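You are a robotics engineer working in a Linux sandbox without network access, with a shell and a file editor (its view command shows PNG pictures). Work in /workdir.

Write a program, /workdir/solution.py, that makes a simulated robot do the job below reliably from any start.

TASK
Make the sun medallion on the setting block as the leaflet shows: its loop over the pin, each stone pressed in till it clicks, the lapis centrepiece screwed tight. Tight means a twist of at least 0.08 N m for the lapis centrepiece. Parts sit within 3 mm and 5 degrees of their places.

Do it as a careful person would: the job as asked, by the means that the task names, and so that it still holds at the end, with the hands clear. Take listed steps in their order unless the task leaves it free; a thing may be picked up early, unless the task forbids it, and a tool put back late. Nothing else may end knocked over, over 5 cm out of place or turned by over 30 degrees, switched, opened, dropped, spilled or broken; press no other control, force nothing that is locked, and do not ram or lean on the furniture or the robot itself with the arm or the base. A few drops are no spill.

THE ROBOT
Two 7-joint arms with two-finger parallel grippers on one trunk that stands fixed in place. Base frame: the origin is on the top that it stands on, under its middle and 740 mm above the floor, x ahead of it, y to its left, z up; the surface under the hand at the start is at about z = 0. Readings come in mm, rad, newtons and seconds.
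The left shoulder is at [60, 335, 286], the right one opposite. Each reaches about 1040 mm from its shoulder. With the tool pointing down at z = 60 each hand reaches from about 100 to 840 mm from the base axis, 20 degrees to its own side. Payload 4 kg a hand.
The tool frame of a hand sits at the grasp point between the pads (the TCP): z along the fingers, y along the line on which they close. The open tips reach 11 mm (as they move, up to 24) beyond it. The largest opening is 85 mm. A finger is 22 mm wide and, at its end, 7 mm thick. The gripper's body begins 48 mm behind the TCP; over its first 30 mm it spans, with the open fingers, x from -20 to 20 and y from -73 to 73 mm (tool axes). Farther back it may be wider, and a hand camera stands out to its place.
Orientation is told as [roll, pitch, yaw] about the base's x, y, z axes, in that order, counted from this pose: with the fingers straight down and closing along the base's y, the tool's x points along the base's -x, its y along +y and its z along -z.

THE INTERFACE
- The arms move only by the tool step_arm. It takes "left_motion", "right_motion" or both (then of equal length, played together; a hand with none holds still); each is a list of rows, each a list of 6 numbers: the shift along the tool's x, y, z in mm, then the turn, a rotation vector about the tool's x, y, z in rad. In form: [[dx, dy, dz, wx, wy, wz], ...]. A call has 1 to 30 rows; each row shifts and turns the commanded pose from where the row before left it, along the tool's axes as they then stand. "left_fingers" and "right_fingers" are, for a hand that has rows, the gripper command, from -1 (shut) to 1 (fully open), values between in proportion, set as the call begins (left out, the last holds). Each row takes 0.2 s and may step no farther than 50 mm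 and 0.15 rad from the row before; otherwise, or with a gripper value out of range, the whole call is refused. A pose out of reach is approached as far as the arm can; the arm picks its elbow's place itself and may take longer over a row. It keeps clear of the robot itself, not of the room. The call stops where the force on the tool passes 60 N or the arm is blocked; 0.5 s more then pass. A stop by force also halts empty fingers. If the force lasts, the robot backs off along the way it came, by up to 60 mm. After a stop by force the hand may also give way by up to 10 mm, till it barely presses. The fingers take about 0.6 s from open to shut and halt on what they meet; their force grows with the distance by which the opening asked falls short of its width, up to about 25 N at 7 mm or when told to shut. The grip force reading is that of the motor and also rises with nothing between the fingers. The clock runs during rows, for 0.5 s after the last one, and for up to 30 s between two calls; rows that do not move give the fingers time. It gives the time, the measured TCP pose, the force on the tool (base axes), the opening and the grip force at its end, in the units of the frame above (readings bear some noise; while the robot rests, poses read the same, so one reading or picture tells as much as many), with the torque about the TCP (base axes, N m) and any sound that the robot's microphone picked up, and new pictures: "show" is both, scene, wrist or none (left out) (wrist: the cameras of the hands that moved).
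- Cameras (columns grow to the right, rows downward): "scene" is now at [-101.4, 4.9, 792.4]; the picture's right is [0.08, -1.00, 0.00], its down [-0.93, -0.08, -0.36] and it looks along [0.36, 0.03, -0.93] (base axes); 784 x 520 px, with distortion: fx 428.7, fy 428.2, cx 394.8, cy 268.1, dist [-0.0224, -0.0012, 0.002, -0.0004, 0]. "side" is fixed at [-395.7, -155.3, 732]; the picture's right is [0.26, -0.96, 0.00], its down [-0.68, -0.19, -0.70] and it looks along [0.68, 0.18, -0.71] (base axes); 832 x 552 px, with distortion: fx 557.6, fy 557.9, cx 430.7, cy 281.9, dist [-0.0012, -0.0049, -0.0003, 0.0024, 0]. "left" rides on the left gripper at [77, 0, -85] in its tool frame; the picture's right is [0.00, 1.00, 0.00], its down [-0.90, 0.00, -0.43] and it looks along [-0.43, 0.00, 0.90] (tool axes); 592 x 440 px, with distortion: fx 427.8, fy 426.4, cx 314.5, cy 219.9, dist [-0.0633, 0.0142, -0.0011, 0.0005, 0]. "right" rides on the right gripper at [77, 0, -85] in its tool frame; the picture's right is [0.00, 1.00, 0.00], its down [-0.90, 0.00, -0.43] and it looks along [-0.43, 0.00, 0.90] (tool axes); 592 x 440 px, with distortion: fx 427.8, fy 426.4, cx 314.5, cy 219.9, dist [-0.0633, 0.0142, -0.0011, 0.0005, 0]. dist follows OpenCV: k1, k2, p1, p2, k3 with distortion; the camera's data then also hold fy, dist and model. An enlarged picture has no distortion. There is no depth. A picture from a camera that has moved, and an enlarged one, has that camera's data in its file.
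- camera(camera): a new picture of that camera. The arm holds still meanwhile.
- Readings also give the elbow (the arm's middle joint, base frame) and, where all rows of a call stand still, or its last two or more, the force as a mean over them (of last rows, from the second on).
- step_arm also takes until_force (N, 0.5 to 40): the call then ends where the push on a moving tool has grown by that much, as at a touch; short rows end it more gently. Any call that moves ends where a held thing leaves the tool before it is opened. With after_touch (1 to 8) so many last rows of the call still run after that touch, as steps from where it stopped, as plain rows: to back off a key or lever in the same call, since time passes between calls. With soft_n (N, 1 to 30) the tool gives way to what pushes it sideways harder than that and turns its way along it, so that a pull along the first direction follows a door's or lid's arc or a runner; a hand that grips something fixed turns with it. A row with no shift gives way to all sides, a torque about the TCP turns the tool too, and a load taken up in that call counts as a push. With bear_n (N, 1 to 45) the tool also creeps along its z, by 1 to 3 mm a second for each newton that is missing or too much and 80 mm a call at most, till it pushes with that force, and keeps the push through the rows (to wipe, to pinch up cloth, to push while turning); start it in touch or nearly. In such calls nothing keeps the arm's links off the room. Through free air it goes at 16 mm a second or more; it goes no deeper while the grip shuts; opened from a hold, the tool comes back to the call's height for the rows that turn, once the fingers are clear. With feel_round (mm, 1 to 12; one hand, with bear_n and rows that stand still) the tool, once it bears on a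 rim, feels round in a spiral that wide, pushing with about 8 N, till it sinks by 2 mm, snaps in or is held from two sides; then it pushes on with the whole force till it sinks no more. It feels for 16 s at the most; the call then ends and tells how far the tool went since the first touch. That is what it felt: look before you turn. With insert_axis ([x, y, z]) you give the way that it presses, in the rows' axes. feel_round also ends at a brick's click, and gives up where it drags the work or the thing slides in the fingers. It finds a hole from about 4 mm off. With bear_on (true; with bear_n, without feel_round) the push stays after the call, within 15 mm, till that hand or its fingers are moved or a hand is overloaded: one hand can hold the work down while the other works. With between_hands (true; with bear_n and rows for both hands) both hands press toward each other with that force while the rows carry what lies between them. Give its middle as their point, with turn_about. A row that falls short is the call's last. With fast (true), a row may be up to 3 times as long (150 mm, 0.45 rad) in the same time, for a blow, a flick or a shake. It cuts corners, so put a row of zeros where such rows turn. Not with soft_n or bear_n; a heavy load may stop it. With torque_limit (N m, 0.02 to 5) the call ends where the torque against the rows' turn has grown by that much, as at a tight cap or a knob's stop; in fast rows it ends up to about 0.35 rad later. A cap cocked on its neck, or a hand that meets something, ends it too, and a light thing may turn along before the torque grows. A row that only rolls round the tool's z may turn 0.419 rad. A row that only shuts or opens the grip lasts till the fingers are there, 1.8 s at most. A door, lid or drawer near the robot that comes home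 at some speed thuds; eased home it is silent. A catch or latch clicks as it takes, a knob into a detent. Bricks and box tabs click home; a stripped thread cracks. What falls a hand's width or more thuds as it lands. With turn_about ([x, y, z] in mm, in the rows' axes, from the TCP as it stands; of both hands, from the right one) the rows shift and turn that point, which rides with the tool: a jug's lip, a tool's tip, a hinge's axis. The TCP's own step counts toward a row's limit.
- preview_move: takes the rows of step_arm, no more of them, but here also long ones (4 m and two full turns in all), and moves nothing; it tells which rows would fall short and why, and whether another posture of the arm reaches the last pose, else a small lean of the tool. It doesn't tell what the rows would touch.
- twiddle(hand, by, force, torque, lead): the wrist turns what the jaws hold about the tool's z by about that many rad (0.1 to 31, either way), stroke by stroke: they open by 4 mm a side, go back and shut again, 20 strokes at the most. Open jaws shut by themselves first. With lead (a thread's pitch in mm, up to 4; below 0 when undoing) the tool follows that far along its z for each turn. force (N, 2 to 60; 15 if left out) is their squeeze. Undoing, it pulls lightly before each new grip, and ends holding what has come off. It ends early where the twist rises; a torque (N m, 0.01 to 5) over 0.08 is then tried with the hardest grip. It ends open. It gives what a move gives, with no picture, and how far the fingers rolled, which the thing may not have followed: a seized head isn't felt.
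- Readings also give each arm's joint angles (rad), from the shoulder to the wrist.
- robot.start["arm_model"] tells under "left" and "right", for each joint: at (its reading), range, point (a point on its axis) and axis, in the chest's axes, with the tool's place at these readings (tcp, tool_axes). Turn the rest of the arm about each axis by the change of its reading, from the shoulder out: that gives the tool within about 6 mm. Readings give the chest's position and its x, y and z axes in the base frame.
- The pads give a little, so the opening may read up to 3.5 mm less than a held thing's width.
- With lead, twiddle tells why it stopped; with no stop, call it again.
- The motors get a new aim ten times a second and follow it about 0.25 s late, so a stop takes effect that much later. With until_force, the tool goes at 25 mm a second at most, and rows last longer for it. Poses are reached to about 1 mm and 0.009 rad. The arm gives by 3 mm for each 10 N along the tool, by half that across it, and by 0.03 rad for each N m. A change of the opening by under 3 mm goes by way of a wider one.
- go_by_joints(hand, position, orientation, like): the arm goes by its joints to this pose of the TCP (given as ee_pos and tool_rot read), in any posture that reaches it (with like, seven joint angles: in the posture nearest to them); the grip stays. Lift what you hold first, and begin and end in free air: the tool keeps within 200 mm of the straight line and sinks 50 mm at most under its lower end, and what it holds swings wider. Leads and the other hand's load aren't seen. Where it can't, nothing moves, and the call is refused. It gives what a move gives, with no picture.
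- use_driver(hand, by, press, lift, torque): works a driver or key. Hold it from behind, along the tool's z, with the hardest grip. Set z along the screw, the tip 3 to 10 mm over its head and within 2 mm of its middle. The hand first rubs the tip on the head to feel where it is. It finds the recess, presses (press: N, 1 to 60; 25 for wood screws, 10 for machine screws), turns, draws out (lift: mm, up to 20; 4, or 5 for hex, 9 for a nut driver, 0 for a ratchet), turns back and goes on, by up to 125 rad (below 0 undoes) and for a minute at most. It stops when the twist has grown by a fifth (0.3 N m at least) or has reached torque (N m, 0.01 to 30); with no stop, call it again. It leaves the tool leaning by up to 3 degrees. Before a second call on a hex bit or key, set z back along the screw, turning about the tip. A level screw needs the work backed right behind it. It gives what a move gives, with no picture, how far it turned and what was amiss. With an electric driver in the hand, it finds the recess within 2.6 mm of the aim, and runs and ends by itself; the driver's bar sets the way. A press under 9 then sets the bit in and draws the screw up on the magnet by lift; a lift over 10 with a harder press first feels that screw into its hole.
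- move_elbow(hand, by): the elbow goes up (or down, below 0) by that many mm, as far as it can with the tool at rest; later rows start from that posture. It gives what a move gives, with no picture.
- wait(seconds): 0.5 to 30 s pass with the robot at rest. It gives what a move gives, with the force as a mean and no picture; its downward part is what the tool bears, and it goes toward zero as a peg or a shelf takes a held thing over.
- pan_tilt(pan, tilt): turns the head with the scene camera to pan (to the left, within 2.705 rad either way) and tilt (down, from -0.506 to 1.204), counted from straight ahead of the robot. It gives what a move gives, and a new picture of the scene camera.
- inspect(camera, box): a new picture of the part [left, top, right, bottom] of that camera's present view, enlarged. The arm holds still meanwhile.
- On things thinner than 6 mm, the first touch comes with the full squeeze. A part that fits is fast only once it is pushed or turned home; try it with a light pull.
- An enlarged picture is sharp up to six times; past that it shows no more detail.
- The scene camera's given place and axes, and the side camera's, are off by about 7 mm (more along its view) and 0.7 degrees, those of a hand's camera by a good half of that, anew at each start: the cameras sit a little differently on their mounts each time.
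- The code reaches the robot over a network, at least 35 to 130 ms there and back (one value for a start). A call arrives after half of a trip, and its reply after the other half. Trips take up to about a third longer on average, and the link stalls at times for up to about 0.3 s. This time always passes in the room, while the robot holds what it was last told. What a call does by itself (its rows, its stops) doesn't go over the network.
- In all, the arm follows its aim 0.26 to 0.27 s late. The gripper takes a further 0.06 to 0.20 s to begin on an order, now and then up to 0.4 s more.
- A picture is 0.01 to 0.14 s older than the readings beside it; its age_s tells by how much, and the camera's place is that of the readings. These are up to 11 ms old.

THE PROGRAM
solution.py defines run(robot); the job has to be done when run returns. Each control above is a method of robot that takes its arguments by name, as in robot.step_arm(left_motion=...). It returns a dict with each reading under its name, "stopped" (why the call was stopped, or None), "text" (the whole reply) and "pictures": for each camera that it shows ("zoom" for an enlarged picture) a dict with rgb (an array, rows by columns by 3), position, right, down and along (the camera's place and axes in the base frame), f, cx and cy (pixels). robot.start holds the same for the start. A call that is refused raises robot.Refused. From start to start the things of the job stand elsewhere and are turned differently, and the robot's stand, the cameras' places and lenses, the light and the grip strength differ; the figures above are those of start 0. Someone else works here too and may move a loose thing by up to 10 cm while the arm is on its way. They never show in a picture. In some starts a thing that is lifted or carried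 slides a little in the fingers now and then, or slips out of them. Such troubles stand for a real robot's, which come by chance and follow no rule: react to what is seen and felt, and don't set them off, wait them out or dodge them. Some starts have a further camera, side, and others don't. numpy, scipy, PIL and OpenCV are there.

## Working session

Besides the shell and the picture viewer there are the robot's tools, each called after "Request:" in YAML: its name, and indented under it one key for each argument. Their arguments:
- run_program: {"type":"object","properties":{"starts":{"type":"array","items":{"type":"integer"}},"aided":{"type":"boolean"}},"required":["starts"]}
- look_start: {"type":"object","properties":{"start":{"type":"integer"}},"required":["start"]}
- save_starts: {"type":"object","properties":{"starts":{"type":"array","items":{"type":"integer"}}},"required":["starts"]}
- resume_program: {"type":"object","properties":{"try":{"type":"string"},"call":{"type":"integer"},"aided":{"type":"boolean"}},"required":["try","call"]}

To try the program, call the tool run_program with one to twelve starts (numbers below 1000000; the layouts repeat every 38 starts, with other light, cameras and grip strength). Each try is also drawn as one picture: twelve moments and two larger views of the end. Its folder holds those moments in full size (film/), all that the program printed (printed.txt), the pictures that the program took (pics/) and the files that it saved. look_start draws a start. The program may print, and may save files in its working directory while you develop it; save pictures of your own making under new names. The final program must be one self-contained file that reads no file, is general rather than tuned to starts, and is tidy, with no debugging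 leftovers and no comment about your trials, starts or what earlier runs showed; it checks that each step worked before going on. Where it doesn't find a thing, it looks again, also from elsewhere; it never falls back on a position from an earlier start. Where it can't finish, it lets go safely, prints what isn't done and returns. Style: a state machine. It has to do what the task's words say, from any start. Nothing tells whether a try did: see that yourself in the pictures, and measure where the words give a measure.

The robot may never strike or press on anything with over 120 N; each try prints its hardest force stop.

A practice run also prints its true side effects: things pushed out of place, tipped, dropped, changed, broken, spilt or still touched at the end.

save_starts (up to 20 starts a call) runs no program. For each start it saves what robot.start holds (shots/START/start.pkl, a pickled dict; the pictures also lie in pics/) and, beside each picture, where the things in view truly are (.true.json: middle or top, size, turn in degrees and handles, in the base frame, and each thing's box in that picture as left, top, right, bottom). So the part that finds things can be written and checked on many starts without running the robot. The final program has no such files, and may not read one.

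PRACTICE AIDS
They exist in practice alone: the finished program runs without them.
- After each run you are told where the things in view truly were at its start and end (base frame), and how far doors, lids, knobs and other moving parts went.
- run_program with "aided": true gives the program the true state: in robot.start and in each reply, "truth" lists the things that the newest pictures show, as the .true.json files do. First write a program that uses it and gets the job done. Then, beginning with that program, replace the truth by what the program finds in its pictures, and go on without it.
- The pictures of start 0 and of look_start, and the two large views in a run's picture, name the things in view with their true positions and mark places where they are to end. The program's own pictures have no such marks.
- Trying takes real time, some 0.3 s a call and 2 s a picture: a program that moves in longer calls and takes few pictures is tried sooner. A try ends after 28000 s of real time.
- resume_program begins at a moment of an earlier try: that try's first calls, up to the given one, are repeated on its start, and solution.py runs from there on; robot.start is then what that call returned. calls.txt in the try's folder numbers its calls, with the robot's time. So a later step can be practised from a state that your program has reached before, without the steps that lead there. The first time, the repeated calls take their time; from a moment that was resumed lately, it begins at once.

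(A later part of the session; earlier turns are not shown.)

```bash
cd /workdir; ls; ls dev; wc -l dev/*; cat dev/p1_head.py dev/p2_vision.py
```

```text
dev
lib0.py
mk.py
mont.py
pics
runs
shots
sol.py
solution.py
start0
t1.py
t10.py
t11.py
t2.py
t3.py
t4.py
t5.py
t6.py
t7.py
t8.py
t9.py
v
x10.npy
x10b.npy
x10c.npy
base.py
e1.py
e2.py
kin.py
p1_head.py
p2_vision.py
p3_fit.py
p4_body.py
p5_plan.py
   43 dev/base.py
   27 dev/e1.py
   20 dev/e2.py
   49 dev/kin.py
   86 dev/p1_head.py
  237 dev/p2_vision.py
  145 dev/p3_fit.py
  124 dev/p4_body.py
  282 dev/p5_plan.py
 1013 total
"""Assembles the sun medallion: plate on the setting block, eight stones, lapis centrepiece.

Lengths are in mm and angles in rad, in the robot's base frame unless said otherwise.
"""
import cv2
import numpy as np
from scipy.ndimage import map_coordinates
from scipy.optimize import least_squares
from scipy.sparse.csgraph import dijkstra
from scipy.spatial.transform import Rotation

# ---------------------------------------------------------------------------- the parts

BLOCK_TOP, BLOCK_RADIUS = 45.0, 71.5
PIN_TOP = BLOCK_TOP + 9.5
PINS = ((62.0, 0.0), (52.5, np.radians(101.25)), (52.5, np.radians(-101.25)))  # radius, bearing; loop pin first

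PLATE_RADIUS, PLATE_REACH, PLATE_EDGE = 49.35, 69.5, 1.5
LONG_RAY, SHORT_RAY = (68.45, 5.6, 0.5), (61.45, 5.7, 0.5)  # tip radius, half widths at r = 47 and at the tip
LOOP_AT, LOOP_OUTER, LOOP_INNER = 62.0, 7.4, 4.1
SEAT_CIRCLE = 36.4

# The leaflet's steps in their order: the stone, and its seat's bearing from the loop in degrees.
SEATS = (("carnelian", 22.5), ("carnelian", -22.5), ("howlite", 67.5), ("howlite", -67.5),
         ("turquoise", 112.5), ("turquoise", -112.5), ("amethyst", 157.5), ("amethyst", -157.5))

# Direction of each gem's tint against grey, as the angle of (log red/green, log blue/green) in degrees.
HUES = {"carnelian": -12, "amethyst": 58, "lapis": 106, "turquoise": 179}
BRASS_HUE = -75

LEAFLET_HALF, LEAFLET_RUN, LEAFLET_TOP, LEAFLET_DEPTH = 210.0, 134.0, 265.0, 193.0

# ---------------------------------------------------------------------------- the robot

TOOL_DOWN = np.diag([-1.0, 1.0, -1.0])
UP = np.array([0.0, 0.0, 1.0])
FULL_GAP = 85.0
CAMERA_AT = np.array([77.0, 0.0, -85.0])  # a hand's camera in its tool frame, and its right, down and along
CAMERA_AXES = np.array([[0.0, 1.0, 0.0], [-0.902, 0.0, -0.432], [-0.432, 0.0, 0.902]]).T


# ---------------------------------------------------------------------------- geometry

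def turn(angle):
    """Rotation about the vertical."""
    c, s = np.cos(angle), np.sin(angle)
    return np.array([[c, -s, 0.0], [s, c, 0.0], [0.0, 0.0, 1.0]])


def rotation(vector):
    return Rotation.from_rotvec(vector).as_matrix()


def wrap(angle):
    return (angle + np.pi) % (2 * np.pi) - np.pi


def radial(angle):
    """Level unit vectors at the given bearings."""
    angle = np.asarray(angle, float)
    return np.stack([np.cos(angle), np.sin(angle), np.zeros_like(angle)], -1)


def at_height(point, z):
    return np.array([point[0], point[1], z], float)


def level_distance(a, b):
    return np.linalg.norm((np.asarray(a)[..., :2] - np.asarray(b)[..., :2]), axis=-1)


def tool_axes(yaw, lean=0.0):
    """Axes of a tool that points down, turned by yaw and leant about the line on which it closes."""
    return turn(yaw) @ rotation([0.0, lean, 0.0]) @ TOOL_DOWN


def tip_reach(gap):
    """How far the fingertips stand beyond the TCP at this opening."""
    return float(np.interp(gap, [0, 17, 29, 51, 70, 85], [23.7, 24.1, 23.6, 20.8, 16.2, 10.8]))


def chain(start, end, radius, count):
    """Balls (x, y, z, radius) along a line."""
    return np.c_[np.linspace(start, end, count), np.full(count, float(radius))]


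# ---------------------------------------------------------------------------- pictures

class View:
    """A picture with its camera, corrected by a mounting error (shift and turn in the camera's axes)."""

    def __init__(self, picture, mount=None, hides=()):
        self.rgb = picture["rgb"]
        self.focal = np.array([picture["f"], picture.get("fy", picture["f"])])
        self.centre = np.array([picture["cx"], picture["cy"]])
        self.dist = picture.get("dist")
        self.given_origin = np.array(picture["position"], float)
        self.given_axes = Rotation.from_matrix(
            np.array([picture["right"], picture["down"], picture["along"]]).T).as_matrix()
        self.set_mount(np.zeros(6) if mount is None else mount)
        self.clear = np.full(self.rgb.shape[:2], 255, np.uint8)
        for hull in hides:
            self.hide(hull)

    def set_mount(self, mount):
        self.origin = self.given_origin + self.given_axes @ mount[:3]
        self.axes = self.given_axes @ rotation(mount[3:])

    def project(self, points):
        local = (np.asarray(points, float) - self.origin) @ self.axes
        depth = np.maximum(local[..., 2], 1.0)
        x, y = np.clip(local[..., 0] / depth, -2.2, 2.2), np.clip(local[..., 1] / depth, -2.2, 2.2)
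        if self.dist is not None:
            k1, k2, p1, p2, _ = self.dist
            r = np.minimum(x * x + y * y, 1.6)
            gain = 1 + k1 * r + k2 * r * r
            x, y = x * gain + 2 * p1 * x * y + p2 * (r + 2 * x * x), y * gain + p1 * (r + 2 * y * y) + 2 * p2 * x * y
        return np.stack([x, y], -1) * self.focal + self.centre

    def hide(self, corners):
        """Marks what lies behind a convex body as not seen."""
        corners = corners[(corners - self.origin) @ self.axes[:, 2] > 10]
        if len(corners) >= 3:
            cv2.fillConvexPoly(self.clear, cv2.convexHull(np.int32(np.round(self.project(corners)))), 0)

    def hide_balls(self, balls):
        """Marks what lies behind these balls as not seen."""
        ring = radial(np.arange(10) * np.pi / 5)
        for ball in balls:
            ray = ball[:3] - self.origin
            if ray @ self.axes[:, 2] > ball[3]:
                across = np.linalg.svd(ray[None])[2][1:]
                self.hide(ball[:3] + ball[3] * ring[:, :2] @ across)

    def sees(self, pixels, border=2):
        height, width = self.clear.shape
        u, v = pixels[..., 0], pixels[..., 1]
        inside = (u >= border) & (v >= border) & (u < width - 1 - border) & (v < height - 1 - border)
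        return inside & (self.clear[np.clip(v, 0, height - 1).astype(int), np.clip(u, 0, width - 1).astype(int)] > 0)

    def from_above(self, middle, half, z, step):
        """The plane at height z redrawn as a map: colours, where it is seen, and each cell's place."""
        offsets = np.arange(-half, half + step / 2, step)
        x, y = np.meshgrid(middle[0] + offsets, middle[1] + offsets)
        places = np.dstack([x, y, np.full_like(x, z)])
        pixels = self.project(places).astype(np.float32)
        cell = step * self.focal[0] / np.linalg.norm(at_height(middle, z) - self.origin)
        source = cv2.GaussianBlur(self.rgb, (0, 0), max(0.5, 0.4 * cell))
        colours = cv2.remap(source, pixels[..., 0], pixels[..., 1], cv2.INTER_LINEAR, borderMode=cv2.BORDER_REPLICATE)
        return colours, self.sees(pixels), places


def sample(image, pixels):
    return map_coordinates(image, [pixels[..., 1], pixels[..., 0]], order=1, mode="nearest")


def tint(colours, grey):
    """Log ratios against a grey: red to green, blue to green, and brightness."""
    logs = np.log((np.asarray(colours, np.float32) + 10) / (np.asarray(grey, np.float32) + 10))
    return logs[..., 0] - logs[..., 1], logs[..., 2] - logs[..., 1], logs.mean(-1)


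def has_hue(red, blue, hue, strength, spread=23):
    off = wrap(np.arctan2(blue, red) - np.radians(hue))
    return (np.abs(off) < np.radians(spread)) & (np.hypot(red, blue) > strength)


def table_grey(colours, seen=None):
    """The colour of the bare table: the median of the nearly neutral, middling bright pixels."""
    colours = (colours.reshape(-1, 3) if seen is None else colours[seen])[::5].astype(np.float32)
    red, blue, _ = tint(colours, [128, 133, 139])
    plain = (np.hypot(red, blue) < 0.14) & (colours[:, 1] > 75) & (colours[:, 1] < 200)
    return np.median(colours[plain], 0) if plain.sum() > 20 else np.array([135.0, 140.0, 146.0])


def ring_kernel(inner, outer, step):
    n = int(np.ceil(outer / step))
    r = np.hypot(*np.mgrid[-n:n + 1, -n:n + 1]) * step
    kernel = ((r >= inner) & (r <= outer)).astype(np.float32)
    return kernel / kernel.sum()


def share(mask, inner, outer, step):
    """For each cell, how much of the ring round it lies in the mask."""
    return cv2.filter2D(mask.astype(np.float32), -1, ring_kernel(inner, outer, step), borderType=cv2.BORDER_CONSTANT)


# ---------------------------------------------------------------------------- finding things roughly

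class Leaflet:
    """The standing card, by the middle of its foot and the level direction in which it leans away."""

    def __init__(self, foot, facing):
        self.foot, self.facing = at_height(foot, 0.0), facing
        self.back, self.side = radial(facing), radial(facing + np.pi / 2)

    def corners(self, margin=0.0):
        top = self.back * LEAFLET_RUN + UP * (LEAFLET_TOP + margin)
        return np.array([self.foot + s * (LEAFLET_HALF + margin) * self.side + p
                         for s in (-1, 1) for p in (-margin * self.back, top, LEAFLET_DEPTH * self.back)])


def find_leaflet(view):
    """Fits the card's bright face; None if nothing like it is in view."""
    grey = table_grey(view.rgb, view.clear > 0)
    red, blue, bright = tint(cv2.GaussianBlur(view.rgb, (0, 0), 1.0), grey)
    paper = np.clip(bright / 0.25, 0, 1) * (np.hypot(red, blue) < 0.17)
    seen = (view.clear > 0).astype(np.float32)
    slope = np.hypot(LEAFLET_RUN, LEAFLET_TOP)

    def border(inset):
        across, up = np.linspace(-1, 1, 16) * (LEAFLET_HALF - inset), np.linspace(inset, slope - inset, 10)
        return np.array([(a, u) for a in across for u in up[[0, -1]]] + [(a, u) for a in across[[0, -1]] for u in up])

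    def score(poses, inset):
        back, side = radial(poses[:, 2])[:, None], radial(poses[:, 2] + np.pi / 2)[:, None]
        foot = np.c_[poses[:, :2], np.zeros(len(poses))][:, None]
        means = []
        for spots in (border(inset), border(-inset)):
            points = foot + side * spots[:, :1] + (back * LEAFLET_RUN + UP * LEAFLET_TOP) * spots[:, 1:] / slope
            pixels = view.project(points)
            weight = view.sees(pixels)
            means.append((sample(paper * seen, pixels) * weight).sum(1) / (weight.sum(1) + 8))
        return means[0] - means[1]

    best, value = np.array([420.0, 0.0, 0.0]), 0.0
    for span, swing, counts, inset in ((330, 1.2, (27, 27, 17), 22), (36, 0.16, (11, 11, 11), 10), (9, 0.04, (7, 7, 9), 5)):
        spreads = [np.linspace(-s, s, n) for s, n in zip((span, span, swing), counts)]
        poses = best + np.stack(np.meshgrid(*spreads), -1).reshape(-1, 3)
        values = score(poses, inset)
        best, value = poses[values.argmax()], values.max()
    return Leaflet(best[:2], best[2]) if value > 0.3 else None


def find_block(view, middle, half):
    """The middle of the block's brown top, or None."""
    step = 3.0
    colours, seen, places = view.from_above(middle, half, BLOCK_TOP, step)
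    red, blue, bright = tint(colours, table_grey(colours, seen))
    brown = (red - blue > 0.16) & (red - blue < 0.75) & (red > 0.07) & (bright < -0.2) & seen
    score = share(brown, 0, BLOCK_RADIUS - 3, step) - share(brown, BLOCK_RADIUS + 5, BLOCK_RADIUS + 25, step)
    best = np.unravel_index(score.argmax(), score.shape)
    return places[best] if score[best] > 0.5 else None


def plate_shape(x, y):
    """Whether points in the plate's own axes (x toward the loop) lie on it."""
    r, bearing = np.hypot(x, y), np.arctan2(y, x)
    ray = np.round(bearing / (np.pi / 8)).astype(int)
    along, across = r * np.cos(bearing - ray * np.pi / 8), np.abs(r * np.sin(bearing - ray * np.pi / 8))
    tip = np.where(ray % 2, SHORT_RAY[0], LONG_RAY[0])
    on_ray = (ray != 0) & (along < tip) & (across < 0.5 + 5.2 * (tip - along) / (tip - 47))
    loop = np.hypot(x - LOOP_AT, y)
    on_loop = (loop > LOOP_INNER) & ((loop < LOOP_OUTER) | ((np.abs(y) < 2.7) & (x > 0) & (x < LOOP_AT)))
    return (r < PLATE_RADIUS) | on_ray | on_loop


def brass_mask(colours, grey):
    red, blue, bright = tint(colours, grey)
    glare = (colours.min(-1) > 235) | ((colours[..., 1] > 235) & (blue < -0.12))
    return has_hue(red, blue, BRASS_HUE, 0.33) | glare


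def find_plate(view, middle, half, z=0.0):
    """The plate's middle, the bearing of its loop and how clearly that stands out; None if it isn't seen."""
    step = 2.0
    colours, seen, places = view.from_above(middle, half + 90, z + PLATE_EDGE, step)
    grey = table_grey(view.rgb, view.clear > 0)
    brass = brass_mask(colours, grey) & seen
    tinted = brass & (colours.min(-1) <= 235)
    score = (share(brass, 0, 48, step) - 3 * share(seen & ~brass, 0, 46, step) * 0.5
             - 2 * share(brass, 72, 84, step) - (share(tinted, 0, 60, step) < 0.1))
    score[np.abs(places[..., :2] - middle[:2]).max(-1) > half] = -9
    best = np.unravel_index(score.argmax(), score.shape)
    if score[best] < 0.2:
        return None

    # The rays and the loop settle the turn, and with it the middle.
    centre, step = places[best], 0.5
    colours, seen, places = view.from_above(centre, 84, z + PLATE_EDGE, step)
    vote = cv2.GaussianBlur(np.where(seen, brass_mask(colours, grey) - 0.5, 0).astype(np.float32), (0, 0), 1.0)
    radii, bearings = np.arange(50.0, 71.0)[:, None], np.arange(360) * np.pi / 180
    x, y = radii * np.cos(bearings), radii * np.sin(bearings)
    template = np.fft.rfft(plate_shape(x, y) - 0.5).conj()
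    shifts = np.stack(np.meshgrid(*[np.arange(-9, 9.1, 1.5)] * 2), -1).reshape(-1, 2)
    matches = np.array([np.fft.irfft(np.fft.rfft(sample(vote, (np.dstack([x, y]) + s + 84) / step)) * template).sum(0)
                        for s in shifts]) / (x.size / 4)
    shift, degree = np.unravel_index(matches.argmax(), matches.shape)
    rival = matches[shift][np.abs(wrap(bearings - bearings[degree])) > 0.25].max()
    return at_height(centre[:2] + shifts[shift], z), wrap(bearings[degree]), matches.max() - rival


def find_gems(view, middle, half, step):
    """The stones and the centrepiece that lie on the grey table, as (kind, place)."""
    colours, seen, places = view.from_above(middle, half, 9.0, step)
    grey = table_grey(colours, seen)
    red, blue, bright = tint(colours, grey)
    plain = seen & (np.hypot(red, blue) < 0.09) & (bright > -0.75)
    filled = np.where(plain[..., None], colours, np.uint8(grey))
    small = cv2.resize(filled, None, fx=step / 3, fy=step / 3, interpolation=cv2.INTER_AREA)
    ground = cv2.resize(cv2.medianBlur(small, 15), colours.shape[1::-1])
    red, blue, bright = tint(colours, ground)
    masks = {kind: has_hue(red, blue, hue, 0.3) & (bright > -1.3) for kind, hue in HUES.items()}
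    masks["howlite"] = (bright > 0.16) & (np.hypot(red, blue) < 0.2)
    found = []
    for kind, mask in masks.items():
        radius = 13.0 if kind == "lapis" else 8.0
        mask = cv2.morphologyEx(np.uint8(mask & seen), cv2.MORPH_CLOSE, np.uint8(ring_kernel(0, 2.5, step) > 0))
        count, labels, stats, _ = cv2.connectedComponentsWithStats(mask)
        for label in range(1, count):
            area = stats[label, cv2.CC_STAT_AREA] * step ** 2 / (np.pi * radius ** 2)
            if not 0.35 < area < 2.6 or stats[label, 2:4].max() * step > 4 * radius:
                continue
            blob = labels == label
            place = places[blob].mean(0)
            away = level_distance(places, place)
            around = (away > radius + 8) & (away < radius + 18)
            if (plain & around).sum() > 0.3 * around.sum() and (plain & around).sum() > 0.5 * (seen & around).sum():
                if kind != "howlite" or (bright[around & plain] > 0.12).mean() < 0.15:
                    found.append((kind, at_height(place, 0.0)))
    return found
```

```bash
cd /workdir; cat dev/p3_fit.py dev/p4_body.py
```

```text
# ---------------------------------------------------------------------------- measuring things closely

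def match_edges(view, contrast, points, tangents, outward, reach, floor):
    """Looks across a body's outline, up to reach mm, for where the contrast image falls off.

    Gives which points found an edge and, for those, the edge's pixel and its outward normal.
    """
    pixels = view.project(points)
    along = view.project(points + 0.2 * tangents) - pixels
    normals = along[:, ::-1] * [1, -1] / (np.linalg.norm(along, axis=1, keepdims=True) + 1e-9)
    normals *= np.sign(((view.project(points + 0.2 * outward) - pixels) * normals).sum(1))[:, None]
    width = max(3.0, reach * view.focal[0] / np.linalg.norm(points.mean(0) - view.origin))
    offsets = np.arange(-width - 2, width + 2.01, 0.5)
    fall = -np.gradient(sample(contrast, pixels[:, None] + normals[:, None] * offsets[:, None]), axis=1) * 2
    peak = fall[:, 4:-4].argmax(1) + 4
    height = fall[np.arange(len(fall)), peak]
    weights = np.clip(fall - 0.5 * height[:, None], 0, None) * (np.abs(offsets - offsets[peak, None]) < 2.6)
    edges = pixels + normals * ((weights * offsets).sum(1) / (weights.sum(1) + 1e-9))[:, None]
    found = (height > floor) & view.sees(pixels, 4) & view.sees(edges, 4)
    return found, edges[found], normals[found]


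def edge_gaps(view, points, match):
    """How far, in pixels, the outline's points lie outside the edges that they were matched with."""
    found, edges, normals = match
    return ((view.project(points[found]) - edges) * normals).sum(1)


def settle(residuals, guess):
    return least_squares(residuals, guess, loss="soft_l1", f_scale=0.5, x_scale="jac", max_nfev=25).x


def plate_outline():
    """Points on the plate's rim in its own axes, and their outward normals."""
    points, normals = [], []
    for ray in range(1, 16):
        tip, foot, end = SHORT_RAY if ray % 2 else LONG_RAY
        axes = turn(ray * np.pi / 8)
        for s in (-1, 1):
            normal = np.array([foot - end, s * (tip - 47), 0])
            for part in np.linspace(0.3, 0.8, 4 if ray % 2 else 7):
                points.append(axes @ [47 + (tip - 47) * part, s * (foot + (end - foot) * part), 0])
                normals.append(axes @ normal / np.linalg.norm(normal))
    between = radial([(ray + 0.5) * np.pi / 8 + nudge for ray in range(16) for nudge in (-0.03, 0, 0.03)])
    outer = radial(np.linspace(-2.3, 2.3, 16))
    return (np.r_[points, PLATE_RADIUS * between, [LOOP_AT, 0, 0] + LOOP_OUTER * outer],
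            np.r_[normals, between, outer])


PLATE_RIM, PLATE_NORMALS = plate_outline()


def brass_contrast(view):
    rgb = view.rgb.astype(np.float32)
    return cv2.GaussianBlur(rgb[..., 1] - rgb[..., 2] + 1.5 * np.clip(rgb.mean(2) - 205, 0, None), (0, 0), 0.8)


def plate_rim(view, place, axes):
    """The plate's outline as this camera sees it: the lower edge on the near side, else the upper one."""
    points, outward = place + PLATE_RIM @ axes.T, PLATE_NORMALS @ axes.T
    far = ((view.origin - points) * outward).sum(1) < 0
    return points + np.outer(far * PLATE_EDGE, axes[:, 2]), np.cross(axes[:, 2], outward), outward


def fit_plate(view, place, axes, free, reaches=(3.0, 1.5, 0.8, 0.6)):
    """Fits the plate's pose, lying flat or, if free, in all six ways.

    Gives place, axes and the part of the outline in view that fits.
    """
    contrast = brass_contrast(view)
    moves = np.eye(6) if free else np.eye(6)[[0, 1, 5]]

    def pose(x):
        change = x[:-1] @ moves
        return place + change[:3], rotation(change[3:]) @ axes

    for reach in reaches:
        rim = plate_rim(view, place, axes)
        match = match_edges(view, contrast, *rim, reach, 2.5)
        if match[0].sum() < 40:
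            return place, axes, 0.0

        def residuals(x):
            return np.r_[edge_gaps(view, plate_rim(view, *pose(x))[0], match) + x[-1], x[-1]]

        x = settle(residuals, np.zeros(len(moves) + 1))
        gaps = residuals(x)[:-1]
        place, axes = pose(x)
    pixel = np.linalg.norm(place - view.origin) / view.focal[0]
    return place, axes, (np.abs(gaps) * pixel < 0.35).sum() / max(view.sees(view.project(rim[0]), 4).sum(), 60)


RIM_NORMALS = radial(np.arange(144) * np.pi / 72)


def block_rim(view, centre):
    """The outline of the block's brown top as this camera sees it."""
    points = at_height(centre, BLOCK_TOP) + BLOCK_RADIUS * RIM_NORMALS
    near = ((view.origin - points) * RIM_NORMALS).sum(1) > 0
    return points - np.outer(near * 4.8, UP), np.cross(UP, RIM_NORMALS), RIM_NORMALS


def fit_mount(views, centre):
    """A hand camera's mounting error and the block's middle, from several views of the block's rim.

    Gives mount, middle and the smallest part of the rim that fits in any of the views.
    """
    contrasts = []
    for view in views:
        rgb = cv2.GaussianBlur(view.rgb.astype(np.float32), (0, 0), 1.0)
        contrasts.append(300 * (rgb[..., 0] - 0.5 * rgb[..., 1] - 0.5 * rgb[..., 2]) / (rgb.sum(2) + 60))
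    spread = np.array([4, 4, 4, 0.007, 0.007, 0.007])

    def gaps(x):
        for view in views:
            view.set_mount(x[:6])
        return [edge_gaps(view, block_rim(view, x[6:8])[0], match) + x[8] for view, match in zip(views, matches)]

    x = np.r_[np.zeros(6), centre[:2], 0.0]
    for reach in (12, 5, 2, 1, 1):
        matches = [match_edges(view, contrast, *block_rim(view, x[6:8]), reach, 0.8)
                   for view, contrast in zip(views, contrasts)]
        x = settle(lambda x: np.concatenate(gaps(x) + [x[:6] / spread, 3 * x[8:]]), x)
        fits = [(np.abs(gap) < 1.5).sum() / len(RIM_NORMALS) for gap in gaps(x)]
    return x[:6], at_height(x[6:8], BLOCK_TOP), min(fits)


def find_pins(views, centre):
    """The bearing of the block's loop pin, from the pins' bright tips, and how clearly it stands out."""
    step, half = 0.25, 70.0
    spots = []
    for view in views:
        colours, seen, _ = view.from_above(centre, half, PIN_TOP, step)
        light = np.log(colours[..., 2].astype(np.float32) + 20)
        lump = cv2.morphologyEx(light, cv2.MORPH_TOPHAT, np.uint8(ring_kernel(0, 3.0, step) > 0))
        spots.append(cv2.GaussianBlur(lump, (0, 0), 0.7 / step) * seen)
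    spots = np.mean(np.sqrt(spots), 0) ** 2
    bearings = np.arange(1440) * np.pi / 720
    score = sum(np.sqrt(sample(spots, (radius * radial(bearings + offset)[:, :2] + half) / step)) for radius, offset in PINS)
    best = bearings[score.argmax()]
    rival = score[np.abs(wrap(bearings - best)) > 0.15].max()
    weights = np.clip(score - 0.9 * score.max(), 0, None) * (np.abs(wrap(bearings - best)) < 0.05)
    return wrap(best + (weights * wrap(bearings - best)).sum() / weights.sum()), score.max() / rival


# ---------------------------------------------------------------------------- the robot's body

class Arm:
    """Kinematics of one arm, on batches of joint angles."""

    UPPER, FORE, WRIST, SIDESTEP = 420.8, 314.4, 309.5, 24.6

    def __init__(self, start, name):
        model, chest = start["arm_model"][name], np.array(start["chest position"])
        self.side = 1 if name == "left" else -1
        self.at = np.array(model["at"])
        self.low, self.high = np.array(model["range"]).T
        self.points = np.array(model["point"]) + chest
        self.lines = np.array(model["axis"]) / np.linalg.norm(model["axis"], axis=1)[:, None]
        self.tcp = np.array(model["tcp"]) + chest
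        self.axes = Rotation.from_matrix(np.array(model["tool_axes"]).T).as_matrix()
        self.shoulder = at_height(self.points[0], self.points[1, 2])

    def forward(self, joints):
        """TCP, tool axes, and each joint's point and axis."""
        joints = np.atleast_2d(joints)
        turned, moved, points, lines = np.tile(np.eye(3), (len(joints), 1, 1)), np.zeros((len(joints), 3)), [], []
        for point, line, angle in zip(self.points, self.lines, (joints - self.at).T):
            points.append(turned @ point + moved)
            lines.append(turned @ line)
            cross = np.cross(np.eye(3), line)
            angle = angle[:, None, None]
            turned = turned @ (np.eye(3) + np.sin(angle) * cross + (1 - np.cos(angle)) * (cross @ cross))
            moved = points[-1] - turned @ point
        return turned @ self.tcp + moved, turned @ self.axes, np.stack(points, 1), np.stack(lines, 1)

    def follow(self, joints, places, axes):
        """The postures nearest to these that reach the poses, and whether they do."""
        joints = np.array(joints, float, ndmin=2)
        for _ in range(10):
            tcp, now, points, lines = self.forward(joints)
            error = np.c_[(places - tcp) / 300, Rotation.from_matrix(axes @ now.transpose(0, 2, 1)).as_rotvec()]
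            if np.abs(error).max() < 5e-4:
                break
            rates = np.concatenate([np.cross(lines, tcp[:, None] - points) / 300, lines], 2)
            step = (rates @ np.linalg.solve(rates.transpose(0, 2, 1) @ rates + 1e-3 * np.eye(6), error[..., None]))[..., 0]
            joints += step * np.minimum(1, 0.4 / (np.abs(step).max(1, keepdims=True) + 1e-9))
        return joints, np.linalg.norm(error, axis=1) < 5e-3

    def reach(self, places, axes):
        """Postures for these poses with the elbow up, over the line from the shoulder to the wrist."""
        places, axes = np.atleast_2d(places), np.reshape(axes, (-1, 3, 3))
        wrist = places - self.WRIST * axes[:, :, 2] - self.shoulder
        out, span = np.hypot(wrist[:, 0], wrist[:, 1]) + 1e-6, np.clip(np.linalg.norm(wrist, axis=1), 200, 730)
        heading = np.arctan2(wrist[:, 1], wrist[:, 0]) - self.side * np.arcsin(np.minimum(self.SIDESTEP / out, 1))
        upper, fore = self.UPPER, self.FORE
        joints = np.zeros((len(places), 7))
        joints[:, 0] = -self.side * heading
        joints[:, 1] = np.arctan2(out, wrist[:, 2]) - np.arccos((upper ** 2 + span ** 2 - fore ** 2) / (2 * upper * span))
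        joints[:, 3] = np.arccos((span ** 2 - upper ** 2 - fore ** 2) / (2 * upper * fore))
        pitch = np.arctan2((axes[:, :, 2] * radial(heading)).sum(1), axes[:, 2, 2]) % (2 * np.pi)
        joints[:, 5] = pitch - joints[:, 1] - joints[:, 3]
        _, now, _, lines = self.forward(joints)
        joints[:, 6] = np.arctan2((np.cross(now[:, :, 0], axes[:, :, 0]) * lines[:, 6]).sum(1),
                                  (now[:, :, 0] * axes[:, :, 0]).sum(1))
        joints, reached = self.follow(joints, places, axes)
        joints[:, 6] = wrap(joints[:, 6])
        return joints, reached

    def slack(self, joints):
        """How far each posture stays from the nearest joint limit."""
        return np.minimum(joints - self.low, self.high - joints).min(-1)

    def link_balls(self, points):
        """Balls that cover the upper arm, forearm and wrist, for each posture's joint points."""
        balls = [(points[:, 1] + (points[:, 3] - points[:, 1]) * s, 58) for s in np.linspace(0.2, 0.8, 5)]
        balls += [(points[:, 3], 70)]
        balls += [(points[:, 3] + (points[:, 5] - points[:, 3]) * s, 46) for s in np.linspace(0.2, 0.85, 5)]
        balls += [(points[:, 5], 56)]
        return np.stack([np.c_[place, np.full(len(place), radius)] for place, radius in balls], 1)

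    def column_balls(self):
        return np.r_[chain(at_height(self.shoulder, 15), at_height(self.shoulder, 240), 52, 8), [[*self.shoulder, 72]]]


def hand_balls(gap):
    """Balls that cover the hand in its tool frame; the fingertips come first."""
    tip, half = tip_reach(gap), gap / 2
    balls = [(x, s * (half + 3.5), tip - z, 4.5) for z in (4.5, 13) for s in (-1, 1) for x in (-7, 0, 7)]
    balls += [(x, s * (half + 8), tip - 26, 9) for s in (-1, 1) for x in (-4, 4)]
    balls += [(x, s * (half + 12), tip - 43, 13) for s in (-1, 1) for x in (-4, 4)]
    balls += [(x, s * (32 + 0.27 * gap), z, 18) for s in (-1, 1) for x in (-4, 4) for z in (-42, -66)]
    balls += [(0, s * 20, -72, 24) for s in (-1, 1)]
    balls += [(0, 0, z, 41) for z in (-105, -135, -170, -205, -240, -270)]
    balls += [(81, 0, -95, 22), (62, 0, -120, 18)] + [(55, y, -150, 21) for y in (-30, 0, 30)]
    return np.array(balls, float)


def finger_hulls(gap, margin):
    """Convex bodies round the fingers, in the tool frame, as far as the hand's camera sees them."""
    tip, half = tip_reach(gap), gap / 2
    hulls = []
    for s in (-1, 1):
        pad = [(x * (11 + margin), s * y, z) for x in (-1, 1) for y, z in
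               ((half - margin, tip + margin), (half + 8 + margin, tip + margin), (half + 16 + margin, tip - 8),
                (half - margin, tip - 45), (half + 20 + margin, tip - 45))]
        link = [(x * (18 + margin), s * y, z) for x in (-1, 1) for y, z in
                ((half - margin, tip - 36), (half + 28 + margin, tip - 30), (10, -60), (78, -60))]
        hulls += [np.array(pad, float), np.array(link, float)]
    return hulls


MAST_BALLS = np.r_[[(*radial(a)[:2] * 28, 20, 24) for a in np.arange(8) * np.pi / 4], [(0, 0, 65, 34)],
                   [(x, y, 106, 16) for x in (-98, -78, -55, -30, 30, 55) for y in (-13, 13)],
                   chain([0, 0, 115], [-160, 0, 740], 18, 30), [(-150, 0, 790, 85)]]


def placed(balls, places, axes):
    """Balls of a tool frame in the base frame, for each pose."""
    centres = places[:, None] + balls[:, :3] @ axes.transpose(0, 2, 1)
    return np.concatenate([centres, np.broadcast_to(balls[:, 3:], (*centres.shape[:2], 1))], 2)


def arm_balls(arm, joints, gap):
    """Balls that cover a whole arm in one posture."""
    tcp, axes, points, _ = arm.forward(joints)
    return np.r_[arm.column_balls(), arm.link_balls(points)[0], placed(hand_balls(gap), tcp, axes)[0]]
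```

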